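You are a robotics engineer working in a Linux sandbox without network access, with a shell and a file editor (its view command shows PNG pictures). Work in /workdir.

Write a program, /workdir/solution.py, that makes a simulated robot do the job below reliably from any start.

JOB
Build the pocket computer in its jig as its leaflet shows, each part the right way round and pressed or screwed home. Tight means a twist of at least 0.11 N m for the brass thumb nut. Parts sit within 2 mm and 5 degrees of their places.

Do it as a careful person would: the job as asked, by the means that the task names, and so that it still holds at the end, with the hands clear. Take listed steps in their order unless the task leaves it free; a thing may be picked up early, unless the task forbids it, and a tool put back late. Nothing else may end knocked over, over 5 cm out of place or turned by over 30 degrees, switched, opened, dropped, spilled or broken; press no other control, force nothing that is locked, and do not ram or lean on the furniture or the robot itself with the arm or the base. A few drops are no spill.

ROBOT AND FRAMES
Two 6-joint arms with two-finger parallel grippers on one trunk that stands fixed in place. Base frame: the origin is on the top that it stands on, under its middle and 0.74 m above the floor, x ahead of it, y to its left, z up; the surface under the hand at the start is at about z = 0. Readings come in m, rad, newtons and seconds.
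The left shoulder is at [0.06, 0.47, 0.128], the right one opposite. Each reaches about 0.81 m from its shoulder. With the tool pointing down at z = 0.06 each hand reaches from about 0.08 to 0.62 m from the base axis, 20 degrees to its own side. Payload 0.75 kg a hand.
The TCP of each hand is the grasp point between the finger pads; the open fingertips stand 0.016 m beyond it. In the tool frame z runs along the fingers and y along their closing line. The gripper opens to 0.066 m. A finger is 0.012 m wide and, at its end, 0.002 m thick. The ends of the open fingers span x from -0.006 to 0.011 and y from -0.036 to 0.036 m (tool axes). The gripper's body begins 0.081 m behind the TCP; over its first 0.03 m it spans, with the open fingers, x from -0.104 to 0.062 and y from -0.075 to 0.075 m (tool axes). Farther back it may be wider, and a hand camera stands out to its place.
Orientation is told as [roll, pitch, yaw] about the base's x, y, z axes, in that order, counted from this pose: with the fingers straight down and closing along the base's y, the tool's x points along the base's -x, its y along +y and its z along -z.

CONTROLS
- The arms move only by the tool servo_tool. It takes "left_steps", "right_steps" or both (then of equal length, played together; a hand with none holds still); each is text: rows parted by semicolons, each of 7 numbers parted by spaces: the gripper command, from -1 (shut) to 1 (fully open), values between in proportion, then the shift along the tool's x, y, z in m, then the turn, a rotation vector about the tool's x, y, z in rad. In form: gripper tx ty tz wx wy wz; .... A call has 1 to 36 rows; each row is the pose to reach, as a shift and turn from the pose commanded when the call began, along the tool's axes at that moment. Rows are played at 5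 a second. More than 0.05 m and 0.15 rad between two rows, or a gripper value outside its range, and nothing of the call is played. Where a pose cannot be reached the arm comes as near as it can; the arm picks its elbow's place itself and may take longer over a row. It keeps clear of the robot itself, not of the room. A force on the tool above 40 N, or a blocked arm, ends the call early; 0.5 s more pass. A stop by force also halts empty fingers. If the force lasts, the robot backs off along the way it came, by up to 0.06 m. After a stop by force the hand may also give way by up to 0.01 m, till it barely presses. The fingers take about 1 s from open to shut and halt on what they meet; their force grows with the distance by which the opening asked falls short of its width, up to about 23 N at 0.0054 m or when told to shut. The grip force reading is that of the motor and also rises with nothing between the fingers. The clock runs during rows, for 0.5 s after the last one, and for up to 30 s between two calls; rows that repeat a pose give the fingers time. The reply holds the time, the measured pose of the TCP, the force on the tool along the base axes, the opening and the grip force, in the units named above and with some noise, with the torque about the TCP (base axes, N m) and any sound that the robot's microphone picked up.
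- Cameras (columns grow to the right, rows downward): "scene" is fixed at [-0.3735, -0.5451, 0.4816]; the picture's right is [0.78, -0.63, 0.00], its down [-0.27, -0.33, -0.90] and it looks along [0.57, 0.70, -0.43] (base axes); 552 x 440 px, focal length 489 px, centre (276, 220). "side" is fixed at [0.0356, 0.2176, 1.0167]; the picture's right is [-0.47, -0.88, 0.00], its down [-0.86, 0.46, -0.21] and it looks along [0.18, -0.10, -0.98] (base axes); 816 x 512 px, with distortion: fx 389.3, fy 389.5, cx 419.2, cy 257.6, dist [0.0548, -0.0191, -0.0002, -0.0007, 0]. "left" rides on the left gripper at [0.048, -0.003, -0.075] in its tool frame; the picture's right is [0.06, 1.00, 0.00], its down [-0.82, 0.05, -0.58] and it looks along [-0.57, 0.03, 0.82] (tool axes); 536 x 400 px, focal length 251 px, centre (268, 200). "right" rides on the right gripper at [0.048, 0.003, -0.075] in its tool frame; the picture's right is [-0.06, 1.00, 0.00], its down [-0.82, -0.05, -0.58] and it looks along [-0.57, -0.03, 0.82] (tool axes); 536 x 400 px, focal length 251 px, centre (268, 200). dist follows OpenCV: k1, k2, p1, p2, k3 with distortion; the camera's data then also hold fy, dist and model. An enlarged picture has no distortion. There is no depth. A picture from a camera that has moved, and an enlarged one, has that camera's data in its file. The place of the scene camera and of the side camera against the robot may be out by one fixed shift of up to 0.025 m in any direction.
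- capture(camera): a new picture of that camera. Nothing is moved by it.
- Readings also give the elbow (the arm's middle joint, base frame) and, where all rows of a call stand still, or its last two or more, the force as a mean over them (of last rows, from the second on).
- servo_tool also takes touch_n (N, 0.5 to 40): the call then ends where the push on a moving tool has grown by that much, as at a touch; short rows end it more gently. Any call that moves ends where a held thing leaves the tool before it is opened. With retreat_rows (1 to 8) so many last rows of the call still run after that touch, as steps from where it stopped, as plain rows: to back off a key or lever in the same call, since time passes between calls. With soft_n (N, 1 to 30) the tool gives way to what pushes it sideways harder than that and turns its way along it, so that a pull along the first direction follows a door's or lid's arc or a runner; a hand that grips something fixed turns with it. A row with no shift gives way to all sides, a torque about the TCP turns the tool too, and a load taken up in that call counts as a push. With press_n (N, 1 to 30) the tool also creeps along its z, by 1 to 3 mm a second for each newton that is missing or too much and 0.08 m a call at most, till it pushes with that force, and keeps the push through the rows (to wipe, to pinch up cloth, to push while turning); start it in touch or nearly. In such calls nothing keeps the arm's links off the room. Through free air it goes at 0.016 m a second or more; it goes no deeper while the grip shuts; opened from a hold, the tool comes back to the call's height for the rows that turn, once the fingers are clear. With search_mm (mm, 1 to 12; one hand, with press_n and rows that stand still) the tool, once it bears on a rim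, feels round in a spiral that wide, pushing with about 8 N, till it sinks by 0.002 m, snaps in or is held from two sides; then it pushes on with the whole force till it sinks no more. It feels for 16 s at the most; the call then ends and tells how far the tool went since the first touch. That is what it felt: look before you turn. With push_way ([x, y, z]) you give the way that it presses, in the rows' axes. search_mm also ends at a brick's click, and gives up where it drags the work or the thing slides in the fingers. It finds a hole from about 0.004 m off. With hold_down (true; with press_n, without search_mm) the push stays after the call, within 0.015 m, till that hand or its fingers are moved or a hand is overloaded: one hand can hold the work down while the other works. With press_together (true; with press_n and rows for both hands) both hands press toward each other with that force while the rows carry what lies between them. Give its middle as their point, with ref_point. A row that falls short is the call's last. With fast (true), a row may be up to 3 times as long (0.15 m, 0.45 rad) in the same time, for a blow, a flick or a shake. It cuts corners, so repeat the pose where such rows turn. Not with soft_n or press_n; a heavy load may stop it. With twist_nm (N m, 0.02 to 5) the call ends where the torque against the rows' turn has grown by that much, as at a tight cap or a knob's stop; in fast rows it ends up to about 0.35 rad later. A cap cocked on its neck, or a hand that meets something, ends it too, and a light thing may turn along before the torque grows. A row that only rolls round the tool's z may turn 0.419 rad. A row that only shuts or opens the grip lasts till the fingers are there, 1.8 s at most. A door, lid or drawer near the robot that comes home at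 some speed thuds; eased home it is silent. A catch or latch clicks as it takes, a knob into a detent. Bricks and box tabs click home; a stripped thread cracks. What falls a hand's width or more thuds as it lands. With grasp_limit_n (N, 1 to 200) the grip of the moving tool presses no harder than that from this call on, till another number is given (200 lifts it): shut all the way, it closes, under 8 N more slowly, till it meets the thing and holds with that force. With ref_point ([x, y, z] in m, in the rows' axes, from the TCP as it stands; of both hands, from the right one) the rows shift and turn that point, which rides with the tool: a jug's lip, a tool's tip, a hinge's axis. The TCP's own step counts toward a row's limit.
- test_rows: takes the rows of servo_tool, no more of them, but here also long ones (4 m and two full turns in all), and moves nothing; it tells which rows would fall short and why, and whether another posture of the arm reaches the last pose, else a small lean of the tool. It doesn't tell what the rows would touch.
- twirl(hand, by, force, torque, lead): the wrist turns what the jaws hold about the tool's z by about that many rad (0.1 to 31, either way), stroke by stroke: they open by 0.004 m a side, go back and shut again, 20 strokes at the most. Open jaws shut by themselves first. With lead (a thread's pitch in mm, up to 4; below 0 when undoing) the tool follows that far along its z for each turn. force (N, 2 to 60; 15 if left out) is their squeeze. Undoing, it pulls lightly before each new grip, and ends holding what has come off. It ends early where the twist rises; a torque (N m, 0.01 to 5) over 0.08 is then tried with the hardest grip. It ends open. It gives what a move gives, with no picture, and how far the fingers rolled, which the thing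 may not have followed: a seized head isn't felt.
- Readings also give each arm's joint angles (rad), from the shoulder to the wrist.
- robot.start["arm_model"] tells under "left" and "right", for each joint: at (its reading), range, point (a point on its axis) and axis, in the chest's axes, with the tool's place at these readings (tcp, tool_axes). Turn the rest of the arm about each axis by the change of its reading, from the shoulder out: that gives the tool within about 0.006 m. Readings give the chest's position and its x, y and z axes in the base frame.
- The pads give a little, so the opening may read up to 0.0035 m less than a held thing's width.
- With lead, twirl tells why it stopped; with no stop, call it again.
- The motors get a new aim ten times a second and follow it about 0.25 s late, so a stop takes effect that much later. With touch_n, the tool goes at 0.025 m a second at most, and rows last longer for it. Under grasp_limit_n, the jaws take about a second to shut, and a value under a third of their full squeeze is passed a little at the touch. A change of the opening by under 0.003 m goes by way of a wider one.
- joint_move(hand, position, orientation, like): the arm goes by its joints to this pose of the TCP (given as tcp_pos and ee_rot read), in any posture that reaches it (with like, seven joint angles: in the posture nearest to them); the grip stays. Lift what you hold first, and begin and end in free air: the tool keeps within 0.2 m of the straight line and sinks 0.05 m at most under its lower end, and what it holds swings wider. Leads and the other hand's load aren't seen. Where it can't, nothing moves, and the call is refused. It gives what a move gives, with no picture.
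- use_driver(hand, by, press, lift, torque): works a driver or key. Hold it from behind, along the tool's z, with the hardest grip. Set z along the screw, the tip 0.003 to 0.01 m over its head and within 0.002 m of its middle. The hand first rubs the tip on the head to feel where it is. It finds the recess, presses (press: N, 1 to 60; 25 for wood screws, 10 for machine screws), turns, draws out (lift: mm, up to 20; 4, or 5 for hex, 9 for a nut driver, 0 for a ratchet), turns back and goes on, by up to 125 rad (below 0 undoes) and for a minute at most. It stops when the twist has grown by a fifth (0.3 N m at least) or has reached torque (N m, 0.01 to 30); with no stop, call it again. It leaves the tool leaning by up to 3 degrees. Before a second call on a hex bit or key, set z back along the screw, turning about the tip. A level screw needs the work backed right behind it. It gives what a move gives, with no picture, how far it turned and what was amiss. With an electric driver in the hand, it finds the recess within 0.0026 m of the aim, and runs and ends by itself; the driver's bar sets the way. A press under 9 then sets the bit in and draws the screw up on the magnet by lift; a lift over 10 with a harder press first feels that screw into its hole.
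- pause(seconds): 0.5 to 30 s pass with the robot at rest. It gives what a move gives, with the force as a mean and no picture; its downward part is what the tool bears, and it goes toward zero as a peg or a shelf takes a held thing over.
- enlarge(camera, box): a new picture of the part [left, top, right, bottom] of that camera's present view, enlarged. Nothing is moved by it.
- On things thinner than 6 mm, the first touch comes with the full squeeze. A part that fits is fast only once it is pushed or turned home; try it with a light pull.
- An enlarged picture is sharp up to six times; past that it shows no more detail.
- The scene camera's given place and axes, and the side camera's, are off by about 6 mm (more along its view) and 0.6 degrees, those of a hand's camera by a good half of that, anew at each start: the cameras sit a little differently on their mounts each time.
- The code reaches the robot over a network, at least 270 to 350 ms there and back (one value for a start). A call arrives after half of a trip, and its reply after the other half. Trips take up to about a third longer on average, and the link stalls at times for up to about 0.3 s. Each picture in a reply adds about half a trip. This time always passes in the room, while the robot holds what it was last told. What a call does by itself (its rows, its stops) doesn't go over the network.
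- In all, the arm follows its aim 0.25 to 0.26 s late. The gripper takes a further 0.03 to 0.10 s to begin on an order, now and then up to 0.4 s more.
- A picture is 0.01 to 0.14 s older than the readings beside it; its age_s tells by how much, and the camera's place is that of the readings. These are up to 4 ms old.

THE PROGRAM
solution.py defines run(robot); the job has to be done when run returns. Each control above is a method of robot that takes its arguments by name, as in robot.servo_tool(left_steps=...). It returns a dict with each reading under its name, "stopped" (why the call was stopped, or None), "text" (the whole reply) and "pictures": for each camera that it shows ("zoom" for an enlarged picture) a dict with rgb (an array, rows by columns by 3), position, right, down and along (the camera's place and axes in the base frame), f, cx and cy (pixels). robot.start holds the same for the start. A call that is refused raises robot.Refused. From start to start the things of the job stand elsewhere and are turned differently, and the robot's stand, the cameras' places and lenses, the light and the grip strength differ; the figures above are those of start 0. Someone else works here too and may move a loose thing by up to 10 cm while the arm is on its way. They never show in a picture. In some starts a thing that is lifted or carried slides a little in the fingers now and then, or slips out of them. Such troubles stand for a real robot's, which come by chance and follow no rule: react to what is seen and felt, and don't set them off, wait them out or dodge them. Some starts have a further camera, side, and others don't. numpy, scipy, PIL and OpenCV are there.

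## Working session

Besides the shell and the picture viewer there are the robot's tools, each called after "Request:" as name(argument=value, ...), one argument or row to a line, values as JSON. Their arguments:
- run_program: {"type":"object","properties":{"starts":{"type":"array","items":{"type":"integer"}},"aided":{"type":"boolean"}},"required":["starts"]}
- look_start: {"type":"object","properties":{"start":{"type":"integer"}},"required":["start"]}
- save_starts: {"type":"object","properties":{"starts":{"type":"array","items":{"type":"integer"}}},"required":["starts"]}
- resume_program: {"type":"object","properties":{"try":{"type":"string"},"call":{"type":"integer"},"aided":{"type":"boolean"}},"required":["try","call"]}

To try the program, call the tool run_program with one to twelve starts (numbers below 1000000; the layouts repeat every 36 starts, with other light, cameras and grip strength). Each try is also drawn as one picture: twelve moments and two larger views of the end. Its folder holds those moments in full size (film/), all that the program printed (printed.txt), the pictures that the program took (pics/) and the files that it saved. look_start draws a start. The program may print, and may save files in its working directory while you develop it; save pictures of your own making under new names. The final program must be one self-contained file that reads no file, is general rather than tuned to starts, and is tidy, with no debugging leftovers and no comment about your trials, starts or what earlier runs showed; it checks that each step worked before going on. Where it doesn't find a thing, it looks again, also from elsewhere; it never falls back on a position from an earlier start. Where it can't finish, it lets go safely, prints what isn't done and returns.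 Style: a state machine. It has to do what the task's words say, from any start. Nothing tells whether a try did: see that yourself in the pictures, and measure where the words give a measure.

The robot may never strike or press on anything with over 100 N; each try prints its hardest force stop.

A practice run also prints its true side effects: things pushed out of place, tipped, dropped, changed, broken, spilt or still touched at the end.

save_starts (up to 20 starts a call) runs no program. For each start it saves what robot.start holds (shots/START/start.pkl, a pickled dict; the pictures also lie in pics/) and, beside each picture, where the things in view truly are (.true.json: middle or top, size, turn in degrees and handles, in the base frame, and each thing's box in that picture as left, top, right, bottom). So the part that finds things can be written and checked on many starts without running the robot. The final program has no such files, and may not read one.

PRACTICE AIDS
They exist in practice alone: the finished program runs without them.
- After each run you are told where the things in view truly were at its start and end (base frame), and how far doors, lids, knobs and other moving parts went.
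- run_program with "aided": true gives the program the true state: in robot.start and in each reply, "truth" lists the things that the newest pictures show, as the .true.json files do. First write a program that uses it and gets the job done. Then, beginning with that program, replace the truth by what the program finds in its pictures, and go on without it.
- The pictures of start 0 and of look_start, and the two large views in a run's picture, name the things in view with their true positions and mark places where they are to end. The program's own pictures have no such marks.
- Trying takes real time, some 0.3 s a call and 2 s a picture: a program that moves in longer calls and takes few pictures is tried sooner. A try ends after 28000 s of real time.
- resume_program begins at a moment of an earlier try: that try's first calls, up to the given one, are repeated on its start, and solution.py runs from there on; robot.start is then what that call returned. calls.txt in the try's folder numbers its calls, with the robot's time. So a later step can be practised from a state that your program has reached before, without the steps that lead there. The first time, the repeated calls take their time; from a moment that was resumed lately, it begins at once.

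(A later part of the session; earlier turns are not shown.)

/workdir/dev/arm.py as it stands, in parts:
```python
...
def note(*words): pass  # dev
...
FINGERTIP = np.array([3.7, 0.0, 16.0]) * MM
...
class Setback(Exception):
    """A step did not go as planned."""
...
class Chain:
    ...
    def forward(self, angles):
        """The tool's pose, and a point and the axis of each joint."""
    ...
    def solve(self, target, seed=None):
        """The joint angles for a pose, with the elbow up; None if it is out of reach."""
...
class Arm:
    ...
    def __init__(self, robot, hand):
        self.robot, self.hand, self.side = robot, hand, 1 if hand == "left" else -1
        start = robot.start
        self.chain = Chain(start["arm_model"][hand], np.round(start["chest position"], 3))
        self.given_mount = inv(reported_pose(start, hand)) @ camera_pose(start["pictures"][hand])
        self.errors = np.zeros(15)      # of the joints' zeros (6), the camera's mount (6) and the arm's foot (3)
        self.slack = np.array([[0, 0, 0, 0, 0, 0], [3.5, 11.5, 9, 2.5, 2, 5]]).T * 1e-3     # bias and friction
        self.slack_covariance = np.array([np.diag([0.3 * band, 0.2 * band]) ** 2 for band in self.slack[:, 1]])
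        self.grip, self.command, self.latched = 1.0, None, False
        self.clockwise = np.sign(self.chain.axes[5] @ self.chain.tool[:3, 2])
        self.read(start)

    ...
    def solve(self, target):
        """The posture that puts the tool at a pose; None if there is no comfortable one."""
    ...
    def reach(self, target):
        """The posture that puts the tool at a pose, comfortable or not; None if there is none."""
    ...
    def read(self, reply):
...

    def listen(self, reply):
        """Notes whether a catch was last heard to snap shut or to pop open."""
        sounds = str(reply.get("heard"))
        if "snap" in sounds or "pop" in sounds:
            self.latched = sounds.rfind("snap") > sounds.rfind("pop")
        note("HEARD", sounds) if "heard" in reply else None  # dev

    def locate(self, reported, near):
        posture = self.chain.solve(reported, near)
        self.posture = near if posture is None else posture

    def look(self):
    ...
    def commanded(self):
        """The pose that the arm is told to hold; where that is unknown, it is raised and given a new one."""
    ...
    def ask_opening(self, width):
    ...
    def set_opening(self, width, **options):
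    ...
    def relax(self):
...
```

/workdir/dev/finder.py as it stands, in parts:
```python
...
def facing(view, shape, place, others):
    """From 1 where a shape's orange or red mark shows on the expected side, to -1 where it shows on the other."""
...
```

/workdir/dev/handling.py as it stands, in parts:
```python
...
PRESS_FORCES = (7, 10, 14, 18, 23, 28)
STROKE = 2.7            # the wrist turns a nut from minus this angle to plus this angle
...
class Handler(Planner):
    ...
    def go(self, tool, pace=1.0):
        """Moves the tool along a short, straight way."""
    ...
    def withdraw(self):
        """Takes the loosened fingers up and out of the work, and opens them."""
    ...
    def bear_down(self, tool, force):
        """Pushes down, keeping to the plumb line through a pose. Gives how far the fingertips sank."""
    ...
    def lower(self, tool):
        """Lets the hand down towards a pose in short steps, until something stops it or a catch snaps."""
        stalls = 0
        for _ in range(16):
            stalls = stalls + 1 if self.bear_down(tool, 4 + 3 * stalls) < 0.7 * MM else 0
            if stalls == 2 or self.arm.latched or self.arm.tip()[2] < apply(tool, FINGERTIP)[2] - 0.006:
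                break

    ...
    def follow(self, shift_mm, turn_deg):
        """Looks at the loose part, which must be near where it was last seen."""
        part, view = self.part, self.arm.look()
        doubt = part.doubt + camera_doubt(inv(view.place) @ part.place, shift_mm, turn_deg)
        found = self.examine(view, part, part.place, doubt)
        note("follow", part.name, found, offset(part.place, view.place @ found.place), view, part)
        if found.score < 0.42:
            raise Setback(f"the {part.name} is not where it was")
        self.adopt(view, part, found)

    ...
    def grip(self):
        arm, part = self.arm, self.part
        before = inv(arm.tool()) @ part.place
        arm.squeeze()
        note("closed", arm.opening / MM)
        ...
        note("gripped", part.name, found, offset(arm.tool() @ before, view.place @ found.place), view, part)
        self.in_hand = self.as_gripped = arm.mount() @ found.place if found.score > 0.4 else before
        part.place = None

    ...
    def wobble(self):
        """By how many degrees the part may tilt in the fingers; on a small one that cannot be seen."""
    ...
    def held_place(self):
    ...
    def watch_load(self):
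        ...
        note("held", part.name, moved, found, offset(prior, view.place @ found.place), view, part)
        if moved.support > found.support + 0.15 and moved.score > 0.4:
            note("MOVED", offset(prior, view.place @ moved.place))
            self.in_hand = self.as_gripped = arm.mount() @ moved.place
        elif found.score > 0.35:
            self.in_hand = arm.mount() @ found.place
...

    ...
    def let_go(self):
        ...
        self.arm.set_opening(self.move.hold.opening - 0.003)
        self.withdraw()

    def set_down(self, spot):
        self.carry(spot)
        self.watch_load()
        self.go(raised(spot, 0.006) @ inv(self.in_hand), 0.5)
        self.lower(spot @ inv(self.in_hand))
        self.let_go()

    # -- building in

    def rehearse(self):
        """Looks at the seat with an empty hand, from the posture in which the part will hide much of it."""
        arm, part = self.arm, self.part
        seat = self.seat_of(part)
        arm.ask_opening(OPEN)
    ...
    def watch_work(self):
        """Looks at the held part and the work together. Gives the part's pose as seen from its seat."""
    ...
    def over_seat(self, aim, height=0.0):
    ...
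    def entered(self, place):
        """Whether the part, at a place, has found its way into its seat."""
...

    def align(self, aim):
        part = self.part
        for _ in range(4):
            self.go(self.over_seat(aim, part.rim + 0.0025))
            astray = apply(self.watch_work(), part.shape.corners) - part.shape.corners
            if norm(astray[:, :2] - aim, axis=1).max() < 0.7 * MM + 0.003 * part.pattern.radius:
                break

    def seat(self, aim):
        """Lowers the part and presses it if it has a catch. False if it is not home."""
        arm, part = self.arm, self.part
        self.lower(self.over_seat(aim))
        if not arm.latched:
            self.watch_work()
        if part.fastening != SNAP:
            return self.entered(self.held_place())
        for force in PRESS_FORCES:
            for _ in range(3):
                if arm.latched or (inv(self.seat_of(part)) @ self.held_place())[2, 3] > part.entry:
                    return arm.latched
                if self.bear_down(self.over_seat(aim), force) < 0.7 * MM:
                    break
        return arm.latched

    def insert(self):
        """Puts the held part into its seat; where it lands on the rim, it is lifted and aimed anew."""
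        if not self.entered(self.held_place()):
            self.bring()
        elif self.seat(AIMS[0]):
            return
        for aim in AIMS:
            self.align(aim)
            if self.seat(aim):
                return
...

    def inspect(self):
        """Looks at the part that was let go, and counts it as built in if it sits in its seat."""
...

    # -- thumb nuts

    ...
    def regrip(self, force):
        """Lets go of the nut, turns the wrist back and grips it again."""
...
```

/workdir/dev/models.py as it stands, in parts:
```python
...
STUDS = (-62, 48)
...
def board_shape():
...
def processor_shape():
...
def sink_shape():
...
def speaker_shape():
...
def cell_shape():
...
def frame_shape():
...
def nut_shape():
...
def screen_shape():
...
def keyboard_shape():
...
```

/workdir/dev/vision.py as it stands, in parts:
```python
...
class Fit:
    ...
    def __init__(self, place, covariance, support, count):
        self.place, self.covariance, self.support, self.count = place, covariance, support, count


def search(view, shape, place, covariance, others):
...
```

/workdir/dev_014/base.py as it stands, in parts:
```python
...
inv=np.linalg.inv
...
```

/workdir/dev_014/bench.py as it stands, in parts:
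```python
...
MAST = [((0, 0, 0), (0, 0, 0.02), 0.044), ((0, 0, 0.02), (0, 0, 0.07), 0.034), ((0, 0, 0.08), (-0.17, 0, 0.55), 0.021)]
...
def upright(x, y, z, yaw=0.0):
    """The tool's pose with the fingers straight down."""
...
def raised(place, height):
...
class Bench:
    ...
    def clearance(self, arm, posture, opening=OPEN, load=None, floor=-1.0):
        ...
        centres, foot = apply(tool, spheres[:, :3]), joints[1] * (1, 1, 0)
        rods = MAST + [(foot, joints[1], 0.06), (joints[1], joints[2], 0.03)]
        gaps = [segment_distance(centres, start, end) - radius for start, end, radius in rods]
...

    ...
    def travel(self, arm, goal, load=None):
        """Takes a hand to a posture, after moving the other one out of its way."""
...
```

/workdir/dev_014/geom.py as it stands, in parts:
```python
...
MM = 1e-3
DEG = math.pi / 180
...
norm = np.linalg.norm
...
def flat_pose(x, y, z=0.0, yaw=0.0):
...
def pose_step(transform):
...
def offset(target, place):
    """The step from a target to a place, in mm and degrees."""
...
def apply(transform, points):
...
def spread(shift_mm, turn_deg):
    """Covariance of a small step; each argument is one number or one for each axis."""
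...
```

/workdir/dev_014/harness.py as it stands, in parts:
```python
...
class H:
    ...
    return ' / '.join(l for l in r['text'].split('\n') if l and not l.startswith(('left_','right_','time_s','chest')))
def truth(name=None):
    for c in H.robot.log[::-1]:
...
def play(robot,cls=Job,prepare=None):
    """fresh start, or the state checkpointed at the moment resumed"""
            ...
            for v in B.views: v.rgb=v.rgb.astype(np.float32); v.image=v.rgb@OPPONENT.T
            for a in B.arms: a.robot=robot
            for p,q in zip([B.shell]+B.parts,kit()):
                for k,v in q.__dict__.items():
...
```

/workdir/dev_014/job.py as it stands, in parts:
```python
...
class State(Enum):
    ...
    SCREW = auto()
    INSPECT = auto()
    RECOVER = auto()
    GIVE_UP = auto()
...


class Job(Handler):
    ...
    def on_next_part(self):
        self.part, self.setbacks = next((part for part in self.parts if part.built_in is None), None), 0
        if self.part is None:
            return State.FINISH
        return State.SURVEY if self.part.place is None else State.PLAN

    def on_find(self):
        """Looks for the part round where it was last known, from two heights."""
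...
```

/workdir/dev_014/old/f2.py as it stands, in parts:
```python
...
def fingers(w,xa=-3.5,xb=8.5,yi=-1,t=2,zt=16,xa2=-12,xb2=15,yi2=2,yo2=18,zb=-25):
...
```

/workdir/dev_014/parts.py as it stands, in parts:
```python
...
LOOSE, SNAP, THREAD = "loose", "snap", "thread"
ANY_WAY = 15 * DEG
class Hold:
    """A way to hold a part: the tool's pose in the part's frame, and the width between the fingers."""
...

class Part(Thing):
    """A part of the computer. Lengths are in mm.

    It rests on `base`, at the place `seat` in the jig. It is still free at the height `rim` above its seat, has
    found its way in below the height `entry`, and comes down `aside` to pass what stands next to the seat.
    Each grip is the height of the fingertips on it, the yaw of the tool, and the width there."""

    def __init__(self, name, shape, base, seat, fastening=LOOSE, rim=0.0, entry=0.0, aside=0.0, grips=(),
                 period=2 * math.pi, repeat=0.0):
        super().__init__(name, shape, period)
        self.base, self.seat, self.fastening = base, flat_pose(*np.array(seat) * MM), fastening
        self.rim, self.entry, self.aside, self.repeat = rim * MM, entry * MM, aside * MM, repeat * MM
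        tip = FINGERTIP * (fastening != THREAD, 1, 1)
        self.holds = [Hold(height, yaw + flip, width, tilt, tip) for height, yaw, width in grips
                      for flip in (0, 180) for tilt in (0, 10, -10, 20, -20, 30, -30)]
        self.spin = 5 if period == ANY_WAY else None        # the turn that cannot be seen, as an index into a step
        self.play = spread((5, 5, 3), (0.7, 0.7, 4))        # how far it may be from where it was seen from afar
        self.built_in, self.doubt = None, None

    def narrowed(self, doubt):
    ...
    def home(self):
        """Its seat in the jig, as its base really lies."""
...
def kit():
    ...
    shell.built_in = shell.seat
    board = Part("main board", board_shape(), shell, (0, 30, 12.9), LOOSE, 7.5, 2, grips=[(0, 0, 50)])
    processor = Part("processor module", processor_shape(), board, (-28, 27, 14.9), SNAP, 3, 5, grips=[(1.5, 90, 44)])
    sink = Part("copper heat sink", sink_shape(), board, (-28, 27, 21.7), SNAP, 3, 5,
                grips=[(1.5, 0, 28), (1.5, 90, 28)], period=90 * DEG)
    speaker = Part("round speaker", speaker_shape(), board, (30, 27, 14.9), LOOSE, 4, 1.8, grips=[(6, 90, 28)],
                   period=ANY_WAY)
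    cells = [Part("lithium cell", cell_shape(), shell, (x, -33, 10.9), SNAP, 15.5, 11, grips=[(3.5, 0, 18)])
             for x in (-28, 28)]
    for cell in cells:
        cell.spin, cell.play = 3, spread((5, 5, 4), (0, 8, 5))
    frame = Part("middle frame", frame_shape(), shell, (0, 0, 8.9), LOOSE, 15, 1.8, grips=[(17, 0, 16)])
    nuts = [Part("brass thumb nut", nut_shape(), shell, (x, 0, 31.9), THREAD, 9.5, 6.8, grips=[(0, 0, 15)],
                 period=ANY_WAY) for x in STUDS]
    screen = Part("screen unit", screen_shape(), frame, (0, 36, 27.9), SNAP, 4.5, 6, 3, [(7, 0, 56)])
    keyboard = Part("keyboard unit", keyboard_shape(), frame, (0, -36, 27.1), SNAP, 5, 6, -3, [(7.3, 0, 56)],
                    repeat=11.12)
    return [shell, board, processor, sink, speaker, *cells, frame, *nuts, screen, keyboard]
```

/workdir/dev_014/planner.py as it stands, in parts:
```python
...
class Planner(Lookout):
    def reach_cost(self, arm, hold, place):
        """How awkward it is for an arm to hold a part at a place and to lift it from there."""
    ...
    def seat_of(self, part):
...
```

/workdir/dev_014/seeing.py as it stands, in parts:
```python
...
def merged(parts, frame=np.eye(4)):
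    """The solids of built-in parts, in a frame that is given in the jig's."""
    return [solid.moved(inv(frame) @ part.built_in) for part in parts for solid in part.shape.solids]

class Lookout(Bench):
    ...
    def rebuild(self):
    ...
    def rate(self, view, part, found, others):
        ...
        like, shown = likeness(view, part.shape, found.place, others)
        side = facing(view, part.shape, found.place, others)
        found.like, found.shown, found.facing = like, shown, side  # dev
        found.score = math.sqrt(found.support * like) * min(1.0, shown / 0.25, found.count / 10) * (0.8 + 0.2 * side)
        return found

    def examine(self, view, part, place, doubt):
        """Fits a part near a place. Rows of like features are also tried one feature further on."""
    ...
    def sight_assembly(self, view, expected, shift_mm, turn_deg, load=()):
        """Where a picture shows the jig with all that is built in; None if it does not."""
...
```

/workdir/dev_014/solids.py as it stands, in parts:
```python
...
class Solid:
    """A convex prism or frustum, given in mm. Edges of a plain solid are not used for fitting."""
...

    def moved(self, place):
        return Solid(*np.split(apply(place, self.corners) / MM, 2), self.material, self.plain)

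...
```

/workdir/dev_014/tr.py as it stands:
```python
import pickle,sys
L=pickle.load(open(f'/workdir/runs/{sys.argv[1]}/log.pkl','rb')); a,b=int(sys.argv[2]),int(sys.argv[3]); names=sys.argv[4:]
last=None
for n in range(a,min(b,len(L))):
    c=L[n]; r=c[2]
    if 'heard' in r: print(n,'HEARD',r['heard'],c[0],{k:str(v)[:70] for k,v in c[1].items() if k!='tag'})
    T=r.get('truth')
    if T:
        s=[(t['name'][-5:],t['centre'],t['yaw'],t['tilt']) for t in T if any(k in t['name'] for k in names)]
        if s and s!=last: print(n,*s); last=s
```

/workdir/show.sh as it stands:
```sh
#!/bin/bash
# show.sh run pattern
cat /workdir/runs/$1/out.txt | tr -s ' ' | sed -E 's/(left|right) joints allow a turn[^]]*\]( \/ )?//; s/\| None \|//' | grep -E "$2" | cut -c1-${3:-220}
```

```bash
cd /workdir; python dev/tr.py 014_start1 98 140 proc sink; echo; python dev/tr.py 014_start2 105 200 proc sink | head -50; grep -i "side eff\|moving\|went\|catch" runs/014_start13/printed.txt | head
```

```text
98 dule(274,29 z20/24/29 y-90 t0)  F 0.4 w 0.0428
99 dule(274,29 z20/24/28 y-90 t0)  F 0 w None
100 dule(272,29 z18/22/26 y-90 t1)  F -1.3 w 0.0428
102 dule(272,29 z15/20/24 y-90 t1)  F 2.48 w 0.0428
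103 dule(272,29 z15/19/23 y-90 t1) snap F 4.46 w 0.0428
104 dule(272,29 z15/19/24 y-90 t1)  F 0.15 w 0.0428
105 dule(272,29 z15/19/23 y-90 t0)  F -0.28 w 0.0508
122 dule(272,29 z15/19/23 y-90 t0) sink(272,28 z29/34/40 y180 t1)  F -0.8 w 0.0273
124 dule(272,29 z15/19/23 y-90 t0) sink(272,29 z28/33/38 y180 t1)  F -0.6 w 0.0273
125 dule(272,29 z15/19/23 y-90 t0) sink(271,29 z28/33/38 y180 t1)  F 0 w None
126 dule(272,29 z15/19/23 y-90 t0) sink(271,28 z24/29/34 y180 t0)  F 2.55 w 0.0273
127 dule(271,28 z15/19/23 y-90 t0) sink(271,28 z21/26/31 y180 t0) snap F 3.23 w 0.0273
129 dule(272,28 z15/19/23 y-90 t0) sink(272,28 z21/26/31 y180 t0)  F -0.76 w 0.0353

105 dule(273,25 z19/23/28 y-90 t1)  F -1.2 w 0.0429
107 dule(272,27 z18/23/27 y-90 t1)  F 0.0 w 0.0429
108 dule(272,27 z18/22/27 y-90 t1)  F 0 w None
109 dule(272,25 z17/21/25 y-90 t0)  F 0.86 w 0.0429
110 dule(272,27 z16/20/24 y-90 t0)  F 4.21 w 0.0429
112 dule(272,27 z15/19/23 y-90 t0) snap F 4.83 w 0.0429
113 dule(271,27 z15/19/23 y-90 t0)  F 0.29 w 0.0429
114 dule(272,27 z15/19/23 y-90 t0)  F -0.26 w 0.051
131 dule(272,27 z15/19/23 y-90 t0) sink(270,26 z31/36/41 y90 t0)  F -0.6 w 0.0273
132 dule(272,27 z15/19/23 y-90 t0) sink(271,27 z31/36/41 y90 t1)  F 0 w None
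133 dule(272,27 z15/19/23 y-90 t0) sink(271,27 z25/30/35 y90 t1)  F -0.9 w 0.0273
135 dule(271,27 z15/19/23 y-90 t0) sink(271,27 z22/27/32 y90 t1)  F 3.24 w 0.0273
136 dule(271,27 z15/19/23 y-90 t0) sink(271,27 z21/26/31 y90 t1) snap F 4.3 w 0.0273
138 dule(271,27 z15/19/23 y-90 t0) sink(271,27 z21/26/31 y90 t0) pop F -0.52 w 0.0354
157 dule(271,28 z15/19/23 y-90 t0) sink(271,28 z21/26/31 y90 t0)  F -0.46 w 0.0273
162 dule(273,28 z24/28/33 y180 t1) sink(273,28 z30/36/41 y0 t1)  F -1.4 w 0.0273
164 dule(271,29 z19/24/28 y-180 t2) sink(271,29 z25/31/36 y0 t2)  F -2.0 w 0.0273
166 dule(272,26 z19/23/27 y-180 t0) sink(272,26 z25/30/35 y0 t0)  F -0.8 w 0.0273
168 dule(271,27 z20/24/28 y-180 t1) sink(271,27 z26/31/36 y0 t1)  F -1.5 w 0.0273
169 dule(271,27 z20/24/28 y-180 t1) sink(271,27 z26/31/37 y0 t1)  F 0 w None
170 dule(272,28 z18/23/27 y-180 t1) sink(272,28 z25/30/35 y0 t1)  F 5.22 w 0.0273
171 dule(272,27 z18/23/27 y-180 t1) sink(272,27 z25/30/35 y0 t1)  F 6.97 w 0.0273
172 dule(272,27 z17/22/27 y-180 t2) sink(272,27 z24/29/35 y0 t1)  F 12.08 w 0.0275
173 dule(273,27 z17/22/27 y-180 t2) sink(272,26 z24/29/35 y0 t1)  F 0 w None
174 dule(272,27 z17/22/27 y-180 t2) sink(272,27 z24/29/35 y1 t1)  F 10.25 w 0.0273
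175 dule(272,27 z17/22/27 y-179 t2) sink(272,27 z24/29/35 y1 t1)  F 12.13 w 0.0273
176 dule(272,27 z16/22/27 y-179 t3) sink(272,27 z23/29/35 y1 t3)  F 16.44 w 0.0275
178 dule(272,27 z16/22/27 y-179 t3) sink(272,27 z23/29/34 y1 t3)  F 21.35 w 0.0275
179 dule(272,27 z16/21/27 y-179 t3) sink(272,27 z23/29/34 y1 t3)  F 23.59 w 0.0275
180 dule(272,27 z16/21/27 y-179 t3) sink(272,27 z23/28/34 y1 t3)  F 28.56 w 0.0275
183 dule(271,28 z16/22/27 y-179 t3) sink(271,28 z23/29/35 y1 t3)  F 15.2 w 0.0275
184 dule(271,28 z17/22/27 y-179 t3) sink(271,28 z23/29/35 y1 t3)  F 2.1 w 0.0275
```

```bash
cd /workdir/dev; python - <<'E'
def sub(f,*pairs):
    s=open(f).read()
    for a,b in zip(pairs[::2],pairs[1::2]):
        assert s.count(a)==1,(f,a,s.count(a))
        s=s.replace(a,b)
    open(f,'w').write(s)
def between(f,a,b,new):
    s=open(f).read(); i=s.index(a); j=s.index(b,i) if b else len(s); open(f,'w').write(s[:i]+new+s[j:])
open('/workdir/dev/ed.py','w').write('''def sub(f,*pairs):
    s=open(f).read()
    for a,b in zip(pairs[::2],pairs[1::2]):
        assert s.count(a)==1,(f,a,s.count(a))
        s=s.replace(a,b)
    open(f,'w').write(s)
def between(f,a,b,new):
    s=open(f).read(); i=s.index(a); j=s.index(b,i) if b else len(s); open(f,'w').write(s[:i]+new+s[j:])
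''')
sub('arm.py','''        self.grip, self.command, self.latched = 1.0, None, False
''','''        self.grip, self.command = 1.0, None
        self.clicked, self.catches = False, 0       # whether a catch was heard to shut; how many more shut than opened
''')
between('arm.py','    def listen','    def locate','''    def listen(self, reply):
        sounds = str(reply.get("heard"))
        self.clicked |= "snap" in sounds
        self.catches += sounds.count("snap") - sounds.count("pop")
        note("HEARD", sounds) if "heard" in reply else None  # dev

''')
sub('solids.py','''    def moved(self, place):
        return Solid(*np.split(apply(place, self.corners) / MM, 2), self.material, self.plain)''','''    def moved(self, place, plain):
        return Solid(*np.split(apply(place, self.corners) / MM, 2), self.material, self.plain or plain)''')
sub('seeing.py','''    return [solid.moved(inv(frame) @ part.built_in) for part in parts for solid in part.shape.solids]''',
'''    return [solid.moved(inv(frame) @ part.built_in, not part.landmark) for part in parts for solid in part.shape.solids]''')
between('parts.py','class Part(Thing)','        self.spin = 5','''class Part(Thing):
    """A part of the computer. Lengths are in mm.

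    It rests on `base`, at the place `seat` in the jig. It is still free at the height `rim` above its seat, has
    found its way in below the height `entry`, and comes down `aside` to pass what stands next to the seat.
    Each grip, and the place to press on it, is the height of the fingertips, the yaw of the tool and the width
    between the fingers. A catch takes less than `force`. A landmark helps to place other parts once it is in."""

    def __init__(self, name, shape, base, seat, fastening=LOOSE, rim=0.0, entry=0.0, aside=0.0, grips=(), press=None,
                 force=0, period=2 * math.pi, repeat=0.0, landmark=True):
        super().__init__(name, shape, period)
        self.base, self.seat, self.fastening = base, flat_pose(*np.array(seat) * MM), fastening
        self.rim, self.entry, self.aside, self.repeat = rim * MM, entry * MM, aside * MM, repeat * MM
        self.force, self.landmark = force, landmark
        tip = FINGERTIP * (fastening != THREAD, 1, 1)
        self.holds = [Hold(height, yaw + flip, width, tilt, tip) for height, yaw, width in grips
                      for flip in (0, 180) for tilt in (0, 10, -10, 20, -20, 30, -30)]
        self.presses = [Hold(press[0], press[1] + flip, press[2], 0, tip) for flip in (0, 180) if press]
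''')
between('parts.py','    board = Part(','    return [shell','''    board = Part("main board", board_shape(), shell, (0, 30, 12.9), LOOSE, 7.5, 2, grips=[(0, 0, 50)])
    processor = Part("processor module", processor_shape(), board, (-28, 27, 14.9), SNAP, 3, 5,
                     grips=[(1.5, 90, 44)], press=(4.8, 90, 35), force=10)
    sink = Part("copper heat sink", sink_shape(), board, (-28, 27, 21), SNAP, 3.5, 5,
                grips=[(1.5, 0, 28), (1.5, 90, 28)], press=(10, 0, 11), force=10, period=90 * DEG, landmark=False)
    speaker = Part("round speaker", speaker_shape(), board, (30, 27, 14.9), LOOSE, 4, 1.8,
                   grips=[(6, 90, 28)], period=ANY_WAY, landmark=False)
    cells = [Part("lithium cell", cell_shape(), shell, (x, -33, 11.4), SNAP, 15, 10.5,
                  grips=[(3.5, 0, 18)], press=(18, 90, 24), force=18, landmark=False) for x in (-28, 28)]
    for cell in cells:
        cell.spin, cell.play = 3, spread((5, 5, 4), (0, 8, 5))
    frame = Part("middle frame", frame_shape(), shell, (0, 0, 8.9), LOOSE, 15, 1.8, grips=[(17, 0, 16)])
    nuts = [Part("brass thumb nut", nut_shape(), shell, (x, 0, 31.9), THREAD, 9.5, 6.8,
                 grips=[(0, 0, 15)], period=ANY_WAY, landmark=False) for x in STUDS]
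    screen = Part("screen unit", screen_shape(), frame, (0, 36, 27.9), SNAP, 4.5, 6, 3,
                  grips=[(7, 0, 56)], press=(12, 0, 50), force=28)
    keyboard = Part("keyboard unit", keyboard_shape(), frame, (0, -36, 27.1), SNAP, 5, 6, -3,
                    grips=[(7.3, 0, 56)], press=(11, 0, 50), force=28, repeat=11.12)
''')
s=open('handling.py').read().replace('arm.latched','arm.clicked'); open('handling.py','w').write(s)
s=open('job.py').read().replace('arm.latched','arm.clicked'); open('job.py','w').write(s)
between('handling.py','    def align(self','    def insert(self','''    def align(self, aim):
        """Brings the part over a point near its seat, as well as the soft joints let it."""
        part = self.part
        for attempt in range(7):
            misfit = inv(self.seat_of(part)) @ self.held_place()
            over = misfit[2, 3] - part.rim
            self.go(self.over_seat(aim, part.rim + (over if 0.002 < over < 0.0045 else 0.003)))
            astray = apply(self.watch_work(), part.shape.corners) - part.shape.corners
            if norm(astray[:, :2] - aim, axis=1).max() < (0.7 + 0.08 * attempt) * MM + 0.003 * part.pattern.radius:
                break

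    def press(self, tool, most):
        """Bears down harder and harder, until a catch snaps."""
        for force in PRESS_FORCES:
            for _ in range(3):
                if self.arm.clicked or force > most:
                    return
                if self.bear_down(tool, force) < 0.7 * MM:
                    break

    def seat(self, aim):
        """Lowers the part and presses it if it has a catch. False if it is not home."""
        arm, part = self.arm, self.part
        self.lower(self.over_seat(aim))
        if not arm.clicked:
            misfit = self.watch_work()
            if part.fastening != SNAP:
                return self.entered(self.held_place())
            if misfit[2, 3] < part.entry:
                self.press(self.over_seat(aim), part.force)
        return arm.clicked

''')
between('handling.py','    def inspect(self','    # -- thumb','''    def press_home(self, part):
        """Presses on a part in its seat with the fingertips, in case its catch has sprung open."""
        cost, self.arm, hold = min(((self.reach_cost(arm, hold, self.seat_of(part)) + 0.5 * (arm is not self.arm), arm, hold)
                                    for arm in self.arms for hold in part.presses), key=lambda option: option[0])
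        arm = self.arm
        arm.ask_opening(hold.width)
        self.travel(arm, arm.reach(raised(self.seat_of(part) @ hold.tool, 0.045)))
        for attempt in range(6):
            self.resight(1.0, 0.3)
            tool = self.seat_of(part) @ hold.tool
            miss = offset(raised(tool, 0.008), arm.tool())
            note("press miss", miss)
            if norm(miss[:2]) < 1.2 and abs(miss[2]) < 4:
                break
            self.go(raised(tool, 0.008))
        arm.clicked = False
        self.lower(tool)
        self.press(tool, part.force + 4)
        arm.relax()
        self.withdraw()

    def resight(self, shift_mm, turn_deg):
        """Looks at the work, with the part that was let go in its seat. Gives the picture."""
        view = self.arm.look()
        load = [(self.part.shape, self.seat_of(self.part))]
        seen = self.sight_assembly(view, self.jig.place, shift_mm, turn_deg, load)
        self.jig.place = self.jig.place if seen is None else seen
        return view

    def inspect(self):
        """Looks at the part that was let go, and counts it as built in if it sits in its seat."""
        part, view = self.part, self.resight(1.0, 0.3)
        seat = self.seat_of(part)
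        found = self.examine(view, part, seat, spread((1.5, 1.5, 1), (self.wobble(), self.wobble(), 2)))
        miss = offset(seat, view.place @ found.place)
        note("INSPECT", part.name, found, miss, self.open_catches(), view, part)
        if found.score > 0.5 and found.facing > -0.3 and norm(miss[:2]) < 1.8 and miss[2] < 2.2 and norm(miss[3:]) < 4:
            part.built_in = part.home() @ flat_pose(*miss[:2] * MM, 0, miss[5] * DEG)
        elif part.fastening == SNAP and self.open_catches() <= 0:
            part.built_in = part.home()
        else:
            raise Setback(f"the {part.name} does not sit in its seat")
        part.place = None
        self.rebuild()

    def open_catches(self):
        """How many catches should have been heard to shut during this step, and were not."""
        return (self.part.fastening == SNAP) - sum(arm.catches for arm in self.arms)

''')
sub('handling.py','''        if found.score < 0.42:
            raise Setback(f"the {part.name} is not where it was")''','''        if found.score < 0.52 or found.facing < -0.3:
            raise Setback(f"the {part.name} is not where it was")''',
'''if found.score > 0.4 else before''','''if found.score > 0.5 else before''',
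'''moved.score > 0.4:''','''moved.score > 0.5:''','''elif found.score > 0.35:''','''elif found.score > 0.45:''')
sub('seeing.py','''        side = facing(view, part.shape, found.place, others)
        found.like, found.shown, found.facing = like, shown, side  # dev
        found.score = math.sqrt(found.support * like) * min(1.0, shown / 0.25, found.count / 10) * (0.8 + 0.2 * side)
''','''        found.facing = facing(view, part.shape, found.place, others)
        found.like, found.shown = like, shown  # dev
        found.score = (math.sqrt(found.support * like) * min(1.0, shown / 0.25, found.count / 10)
                       * np.interp(found.facing, (-1, 0, 1), (0.6, 0.9, 1)))
''')
sub('vision.py','''        self.place, self.covariance, self.support, self.count = place, covariance, support, count
''','''        self.place, self.covariance, self.support, self.count = place, covariance, support, count
        self.score, self.facing = 0.0, 0.0
''')
sub('job.py','''    INSPECT = auto()
''','''    PRESS = auto()
    INSPECT = auto()
''','''        self.let_go()
        return State.INSPECT
''','''        self.let_go()
        return State.PRESS
''','''        self.withdraw()
        return State.INSPECT

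''','''        self.withdraw()
        return State.PRESS

    def on_press(self):
        """Shuts any catch that was heard to spring open; the processor's gives way most easily."""
        built = self.built()
        covered = any(part.name == "screen unit" for part in built)
        suspects = [part for part in built if part.presses and part.landmark] + [self.part]
        suspects += [part for part in built if not part.landmark]
        for part in suspects:
            if self.open_catches() > 0 and part.presses and (not covered or part.base.name == "middle frame"):
                self.press_home(part)
        return State.INSPECT

''','''        if self.part is None:
            return State.FINISH
''','''        if self.part is None:
            return State.FINISH
        for arm in self.arms:
            arm.catches = 0
''')
sub('harness.py','''            for a in B.arms: a.robot=robot
''','''            for a in B.arms: a.robot=robot; a.__dict__.setdefault('clicked',False); a.__dict__.setdefault('catches',0)
''')
sub('bench.py','''rods = MAST + [(foot, joints[1], 0.06), (joints[1], joints[2], 0.03)]''','''rods = MAST + [(foot, joints[1], 0.07), (joints[1], joints[2], 0.03)]''')
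E
python -c "import job"
```

```text
(no output)
```

```bash
cd /workdir/dev; python - <<'E'
from ed import *
between('job.py','    def on_press','    def on_inspect','''    def on_press(self):
        """Where a catch was heard to spring open, presses on the parts in reach, the nearest and lowest first."""
        seat, on_top = self.part.seat, self.part.base.name == "middle frame"
        suspects = sorted((part for part in self.built() + [self.part]
                           if part.presses and (part.base.name == "middle frame") == on_top),
                          key=lambda part: (norm(part.seat[:2, 3] - seat[:2, 3]), part.seat[2, 3]))
        for part in suspects + suspects[:1]:
            if self.open_catches() > 0:
                self.press_home(part)
        return State.INSPECT

''')
E
cat > /workdir/solution.py <<'E'
import sys; sys.path.insert(0,'/workdir/dev')
from harness import *
def bodymap(B,count):
    rng=np.random.default_rng(1); out=[]
    a=B.arms[1]; B.arm=a; B.travel(a,a.solve(upright(0.22,-0.3,0.16))); c=a.commanded()
    while len(out)<count:
        r=rng.uniform(.10,.18); az=rng.uniform(20,110)*DEG; p=a.chain.points[0,:2]+r*np.array([math.cos(az),math.sin(az)])
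        h=Hold(0,rng.uniform(0,360),28,rng.choice([0,0,10,-10,20,-20,30,-30]),FINGERTIP)
        tool=flat_pose(*p,rng.choice([0,.005,.07]))@h.tool; q=a.solve(tool)
        if q is None or abs(q[5])>2.8: continue
        up=a.solve(flat_pose(.06*math.cos(az),.06*math.sin(az),.02)@tool)
        if up is None or abs(up[5])>2.9: continue
        Q=list(np.linspace(a.posture,up,9)[1:])+list(np.linspace(up,q,5)[1:])
        rows=';'.join(' '.join(f'{v:.5f}' for v in (1,*pose_step(inv(c)@a.chain.forward(k)[0]))) for k in Q)
        try: t=H.robot.robot.test_rows(right_steps=rows)['text']
        except H.robot.Refused as e: t='refused '+str(e)
        out.append((Q,t))
    pickle.dump(out,open('bodymap.pkl','wb'))
class X(Job):
    def watch_work(self):
        r=super().watch_work(); truth(self.part.name); return r
    def inspect(self):
        try: super().inspect()
        finally: truth(self.part.name)
    def on_finish(self):
        super().on_finish(); bodymap(self,400); return State.DONE
    def screw(self):
        a=self.arm; self.part.place=self.seat_of(self.part); first=self.part is self.parts[7]
        def roll(t,tag):
            try: a.roll(t)
            except Setback as e:
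                note('stop',e); a.set_opening(.025); a.commanded(); return False
            note(tag,t,'lag',1e3*(t-a.clockwise*a.posture[5]),a); truth(self.part.name); return True
        if not first:
            for k in range(9):
                self.regrip(5)
                if not all(roll(t,f'light{k}') for t in (0,STROKE)): break
        for f in ((8,12,16,200) if first else (200,)):
            self.regrip(f)
            for t in ((.01,.02,.03,.04,.06,.1,.2,.4,.8) if first else (.01,.02,.03,.04,.05,.06,.08,.1,.13,.16,.2,.25,.3,.4,.5,.7,1,1.5,2,3)):
                if not roll(t-STROKE,f'tight{f}'): break
def run(robot): play(robot,X)
E
cd /workdir; echo /workdir/runs/014_start13/ck/635.pkl > resume.txt; sed -i 's/^def truth(name=None):/def truth(name=None):/; s/t\[.centre.\],t\[.yaw.\]/t["centre"],t["foot_top_z"],t["yaw"]/' dev/harness.py; grep -n "note('truth'" dev/harness.py; cd dev; python -c "import harness"
```

```text
36:    note('truth',[(t['name'][-8:],t["centre"],t["foot_top_z"],t["yaw"],t['tilt']) for t in T if t['name']==name])
```

Request:
resume_program(
  try="014_start13",
  call=635,
  aided=true,
)

```text
start 13: the program ran to its end; ended at 1461 s after 524 calls; force stops 0; side effects: pc shell was pushed out of place; picture: runs/015_start13/film.png
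truly, at the start (base frame, m): main board middle [0.208, -0.177, 0.005], turned -98.0 degrees; round speaker middle [0.11, -0.201, 0.006], turned -8.0 degrees; middle frame middle [0.198, 0.27, 0.012], turned -16.0 degrees; processor module middle [0.331, -0.349, 0.004], turned 152.0 degrees; copper heat sink middle [0.074, -0.283, 0.005], turned -37.0 degrees; lithium cell middle [0.418, -0.054, 0.009], turned -128.0 degrees; lithium cell middle [0.419, 0.326, 0.009], turned -73.0 degrees; brass thumb nut middle [0.184, -0.262, 0.006], turned 175.0 degrees; brass thumb nut middle [0.305, -0.126, 0.006], turned 33.0 degrees; screen unit middle [0.365, 0.201, 0.006], turned 102.0 degrees; keyboard unit middle [0.389, -0.22, 0.006], turned -103.0 degrees; back shell middle [0.245, 0.0, 0.023], turned -90.0 degrees; pocket computer leaflet middle [0.566, -0.006, 0.133], turned -88.0 degrees; yellow banana plug middle [0.241, -0.458, 0.006], turned -1.0 degrees; red banana plug middle [0.175, -0.438, 0.006], turned -1.0 degrees; black banana plug middle [0.305, -0.483, 0.006], turned -1.0 degrees
truly, at the end (base frame, m): main board middle [0.178, 0.064, 0.022], turned 158.0 degrees; round speaker middle [0.152, 0.079, 0.024], turned 150.0 degrees; middle frame middle [0.19, 0.092, 0.023], turned 158.0 degrees; processor module middle [0.536, -0.364, 0.004], turned 120.0 degrees; copper heat sink middle [0.203, 0.058, 0.028], turned 159.0 degrees; lithium cell middle [0.228, 0.112, 0.021], turned 159.0 degrees; lithium cell middle [0.176, 0.133, 0.019], turned 158.0 degrees; brass thumb nut middle [0.247, 0.07, 0.042], turned -62.0 degrees; brass thumb nut middle [0.305, -0.126, 0.006], turned 33.0 degrees; screen unit middle [0.365, 0.201, 0.006], turned 102.0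 degrees; keyboard unit middle [0.389, -0.22, 0.006], turned -103.0 degrees; red banana plug middle [0.175, -0.438, 0.006], turned -1.0 degrees; yellow banana plug middle [0.241, -0.458, 0.006], turned -1.0 degrees; black banana plug middle [0.305, -0.483, 0.006], turned -1.0 degrees; scorched board middle [0.25, 0.605, 0.008], turned -97.0 degrees; back shell middle [0.19, 0.092, 0.025], turned 158.0 degrees
Not done: brass thumb nut, brass thumb nut, screen unit, keyboard unit (the work does not look as it should).
```

```bash
cd /workdir; ./show.sh 015_start13 '.' 170 | head -70; head -3 runs/015_start13/calls.txt; python - <<'E'
import pickle
L=pickle.load(open('/workdir/runs/015_start13/log.pkl','rb'))
for t in L[0][2]['truth']: print(t['name'],t['centre'],t['yaw'],t['tilt'])
M=pickle.load(open('/workdir/runs/014_start13/log.pkl','rb'))
print(L[0][2]['time_s'],M[634][2]['time_s'],L[0][2].keys())
E
```

```text
#635 STATE State.PLAN brass thumb nut 
#635 plan left 0 1.52 False [240.46 63.91 27.88] [238.26 63.42 31.9 ] 
#637 jig [0.00 s0.52 n559 l0.00 v0.00 f0.0] [-1.4 1.94 0.75 0.23 0.23 -0.03] o001
#637 SETBACK the work does not look as it should 
#637 STATE State.RECOVER brass thumb nut 
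#640 SETBACK the left arm fell short of a pose 
#640 STATE State.RECOVER brass thumb nut 
#646 STATE State.FIND brass thumb nut 
#649 discover brass thumb nut [0.99 s1.00 n16 l0.99 v0.86 f1.0] [239.54 63.96 28.12] o002
#649 STATE State.PLAN brass thumb nut 
#649 plan left 0 0.72 False [239.54 63.96 28.12] [238.26 63.42 31.9 ] 
#651 jig [0.00 s0.64 n533 l0.00 v0.00 f0.0] [-2.35 0.23 -0.13 -0.14 -0.15 -0.23] o003
#651 base back shell [0.00 s0.66 n620 l0.00 v0.00 f0.0] [-0.24 -0.3 0. 0. -0. 0.32] o004
#651 STATE State.TAKE brass thumb nut 
#653 follow brass thumb nut [0.89 s0.92 n39 l0.85 v0.99 f1.0] [-0.9 -0.13 2.71 0.02 -0.1 0. ] o005
#655 follow brass thumb nut [0.86 s0.79 n52 l0.94 v1.00 f1.0] [-0.42 0.1 0.92 0.59 -0.17 -0. ] o006
#657 follow brass thumb nut [0.90 s0.93 n45 l0.86 v1.00 f1.0] [ 0.07 0.19 -0.08 1.37 0.49 0.04] o007
#657 take miss [ 2.01 -0.5 0.35 1.17 -0.37 -0.22] 
#659 follow brass thumb nut [0.83 s0.84 n43 l0.83 v1.00 f1.0] [-0.76 0.12 0.34 0.43 0.95 0.02] o008
#659 take miss [ 1.54 -1.84 -1.52 0.33 -1. -0.31] 
#661 follow brass thumb nut [0.80 s0.75 n55 l0.87 v1.00 f1.0] [ 0.37 0.22 0.06 -0.19 -0.69 0. ] o009
#661 take miss [ 3.08 -0.55 1.32 -0.07 0.51 0.02] 
#663 follow brass thumb nut [0.89 s0.88 n43 l0.89 v1.00 f1.0] [ 0.22 -0.14 -0.17 0.34 -0.1 0.01] o010
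#663 take miss [ 2.07 -0.52 -1.41 0.08 -0.04 -0.32] 
#664 closed 12.70 
#665 gripped brass thumb nut [0.70 s0.60 n43 l0.80 v0.97 f1.0] [ 0.03 -0.43 -0. 0.02 -0.01 0. ] o011
#665 STATE State.INSERT brass thumb nut 
#668 held brass thumb nut [0.43 s0.27 n48 l0.69 v0.98 f1.0] [0.42 s0.25 n44 l0.71 v0.98 f1.0] [-0.06 0.01 -0.86 -0.01 -0.04 0. ] o012
#668 jig [0.00 s0.17 n356 l0.00 v0.00 f0.0] [ 0.77 0.1 0.41 0.05 -0.15 -0.07] o013
#668 misfit [-4.51 1.95 23.13 -0.44 0.87 0.3 ] 
#668 truth [('humb nut', [0.245, 0.068, 0.06], [0.053, 0.068], -62.0, 12), ('humb nut', [0.305, -0.126, 0.006], [0.0, 0.011], 33.0, 0)] 
#670 held brass thumb nut [0.62 s0.52 n50 l0.73 v0.98 f1.0] [0.56 s0.41 n44 l0.76 v0.97 f1.0] [-0.06 0.01 -0.54 -0.01 -0.07 -0. ] o014
#670 jig [0.00 s0.16 n340 l0.00 v0.00 f0.0] [ 0.67 0.17 0.39 0.05 -0.13 -0.03] o015
#670 misfit [-1.92 1.08 12.42 0.01 0.06 0.2 ] 
#670 truth [('humb nut', [0.244, 0.065, 0.05], [0.043, 0.057], -64.0, 8), ('humb nut', [0.305, -0.126, 0.006], [0.0, 0.011], 33.0, 0)] 
#672 held brass thumb nut [0.59 s0.50 n46 l0.69 v0.97 f1.0] [0.52 s0.38 n45 l0.71 v0.97 f1.0] [-0.01 0.01 -0.09 -0.01 -0.02 -0. ] o016
#672 jig [0.00 s0.14 n361 l0.00 v0.00 f0.0] [ 0.6 0.36 0.17 0.09 -0.09 -0.05] o017
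#672 misfit [-0.36 0.79 12.79 -0.12 -0.31 -0.24] 
#672 truth [('humb nut', [0.244, 0.063, 0.05], [0.043, 0.057], -65.0, 8), ('humb nut', [0.305, -0.126, 0.006], [0.0, 0.011], 33.0, 0)] 
#674 held brass thumb nut [0.56 s0.44 n48 l0.73 v0.97 f1.0] [0.52 s0.36 n44 l0.74 v0.97 f1.0] [-0. -0.01 -0.09 0. -0.02 0. ] o018
#674 jig [0.00 s0.12 n368 l0.00 v0.00 f0.0] [ 0.66 0.34 0.35 0.09 -0.12 -0.04] o019
#674 misfit [-0.3 0.74 12.72 -0.14 -0.35 -0.2 ] 
#674 truth [('humb nut', [0.244, 0.063, 0.05], [0.043, 0.057], -65.0, 8), ('humb nut', [0.305, -0.126, 0.006], [0.0, 0.011], 33.0, 0)] 
#676 held brass thumb nut [0.63 s0.55 n44 l0.72 v0.97 f1.0] [0.62 s0.52 n44 l0.73 v0.97 f1.0] [-0.02 -0. -0.14 0. -0.03 0. ] o020
#676 jig [0.00 s0.13 n367 l0.00 v0.00 f0.0] [ 0.64 0.24 0.38 0.06 -0.13 -0.03] o021
#676 misfit [-0.39 0.74 12.57 -0.17 -0.38 -0.16] 
#676 truth [('humb nut', [0.244, 0.063, 0.05], [0.043, 0.057], -64.0, 8), ('humb nut', [0.305, -0.126, 0.006], [0.0, 0.011], 33.0, 0)] 
#678 held brass thumb nut [0.58 s0.48 n44 l0.69 v0.97 f1.0] [0.53 s0.40 n40 l0.71 v0.97 f1.0] [-0.05 -0.04 -0.53 0.02 -0.06 0. ] o022
#678 jig [0.00 s0.14 n360 l0.00 v0.00 f0.0] [ 0.38 0.22 0.36 0.1 -0.08 -0.08] o023
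#678 misfit [-0.47 1.27 12.22 -0.05 -0.43 -0.15] 
#678 truth [('humb nut', [0.244, 0.063, 0.05], [0.043, 0.057], -65.0, 8), ('humb nut', [0.305, -0.126, 0.006], [0.0, 0.011], 33.0, 0)] 
#680 held brass thumb nut [0.63 s0.53 n43 l0.74 v0.98 f1.0] [0.59 s0.46 n41 l0.75 v0.97 f1.0] [-0.02 -0.03 -0.24 0.01 -0.04 0. ] o024
#680 jig [0.00 s0.13 n366 l0.00 v0.00 f0.0] [ 0.52 0.45 0.3 0.1 -0.1 -0.02] o025
#680 misfit [-0.34 1.32 12.52 -0.03 -0.42 -0.17] 
#680 truth [('humb nut', [0.244, 0.063, 0.05], [0.043, 0.057], -65.0, 8), ('humb nut', [0.305, -0.126, 0.006], [0.0, 0.011], 33.0, 0)] 
#682 held brass thumb nut [0.62 s0.54 n46 l0.71 v0.97 f1.0] [0.62 s0.54 n41 l0.72 v0.97 f1.0] [-0.03 -0.03 -0.33 0.01 -0.05 0. ] o026
#682 jig [0.00 s0.16 n356 l0.00 v0.00 f0.0] [ 0.5 0.28 0.34 0.1 -0.09 -0.05] o027
#682 misfit [-0.25 1.45 12.34 0.01 -0.42 -0.19] 
#682 truth [('humb nut', [0.244, 0.063, 0.05], [0.043, 0.056], -65.0, 8), ('humb nut', [0.305, -0.126, 0.006], [0.0, 0.011], 33.0, 0)] 
#684 held brass thumb nut [0.58 s0.48 n48 l0.71 v0.97 f1.0] [0.54 s0.40 n42 l0.72 v0.97 f1.0] [-0.04 -0.03 -0.43 0.01 -0.06 0. ] o028
#684 jig [0.00 s0.14 n362 l0.00 v0.00 f0.0] [ 0.43 0.13 0.38 0.09 -0.09 -0.09] o029
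#684 misfit [-0.26 1.46 12.23 0.01 -0.43 -0.19] 
#684 truth [('humb nut', [0.245, 0.063, 0.05], [0.043, 0.056], -65.0, 8), ('humb nut', [0.305, -0.126, 0.006], [0.0, 0.011], 33.0, 0)] 
#685 push 4 [ 0.43 -0.2 -8.53 0.07 0.39 0.16] F[-1. 2. -1.] Mz 0.02 w12.7 
#686 push 4 [ 0.54 -0.11 -5.44 0.2 0.55 0.06] F[-3. 5. 1.] Mz -0.08 w12.7 
#687 push 4 [ 0.03 -0.02 -4.94 0.2 0.55 0.06] F[-3. 5. 3.] Mz 0.03 w12.7 
#688 push 7 [-1.27 0.33 -3.62 0.32 0.54 0.06] F[-2. 4. 5.] Mz -0.04 w12.7 
#689 push 4 [-2.34 0.81 -1.81 -0.11 -0.15 -0.28] F[ 3. -5. 6.] Mz -0.01 w12.7 
#690 push 4 [-2.13 0.84 -1.82 -0.05 0.02 -0.29] F[-2. 3. 3.] Mz 0.17 w12.7 
#691 push 7 [-2.24 1.01 -1.12 -0.1 -0.15 -0.11] F[ 2. -5. 9.] Mz 0.05 w12.7 
1 1.4 s servo_tool
2 2.5 s joint_move
3 5.5 s servo_tool
main board [0.275, 0.0, 0.018] -90.0 0
round speaker [0.272, -0.029, 0.021] -98.0 0
middle frame [0.244, 0.001, 0.021] -90.0 0
processor module [0.536, -0.364, 0.004] 120.0 0
copper heat sink [0.272, 0.026, 0.022] -89.0 0
lithium cell [0.211, 0.029, 0.02] -90.0 2
lithium cell [0.212, -0.027, 0.02] -90.0 1
brass thumb nut [0.244, 0.063, 0.038] 116.0 0
brass thumb nut [0.305, -0.126, 0.006] 33.0 0
screen unit [0.365, 0.201, 0.006] 102.0 0
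keyboard unit [0.389, -0.22, 0.006] -103.0 0
back shell [0.244, 0.001, 0.023] -90.0 0
yellow banana plug [0.241, -0.458, 0.006] -1.0 90
red banana plug [0.175, -0.438, 0.006] -1.0 90
black banana plug [0.305, -0.483, 0.006] -1.0 90
pocket computer leaflet [0.577, -0.004, 0.133] -83.0 0
1112.7 1106.1 dict_keys(['stopped', 'text', 'time_s', 'left_tcp_pos', 'left_ee_rot', 'left_force', 'left_mean force', 'left_moment', 'left_grip_width', 'left_grasp_force', 'left_joint angles', 'left_elbow', 'right_tcp_pos', 'right_ee_rot', 'right_force', 'right_mean force', 'right_moment', 'right_grip_width', 'right_grasp_force', 'right_joint angles', 'right_elbow', "left joints allow a turn about the tool's z of", 'chest position', 'chest axes', 'truth', 'pictures', 'arm_model'])
```

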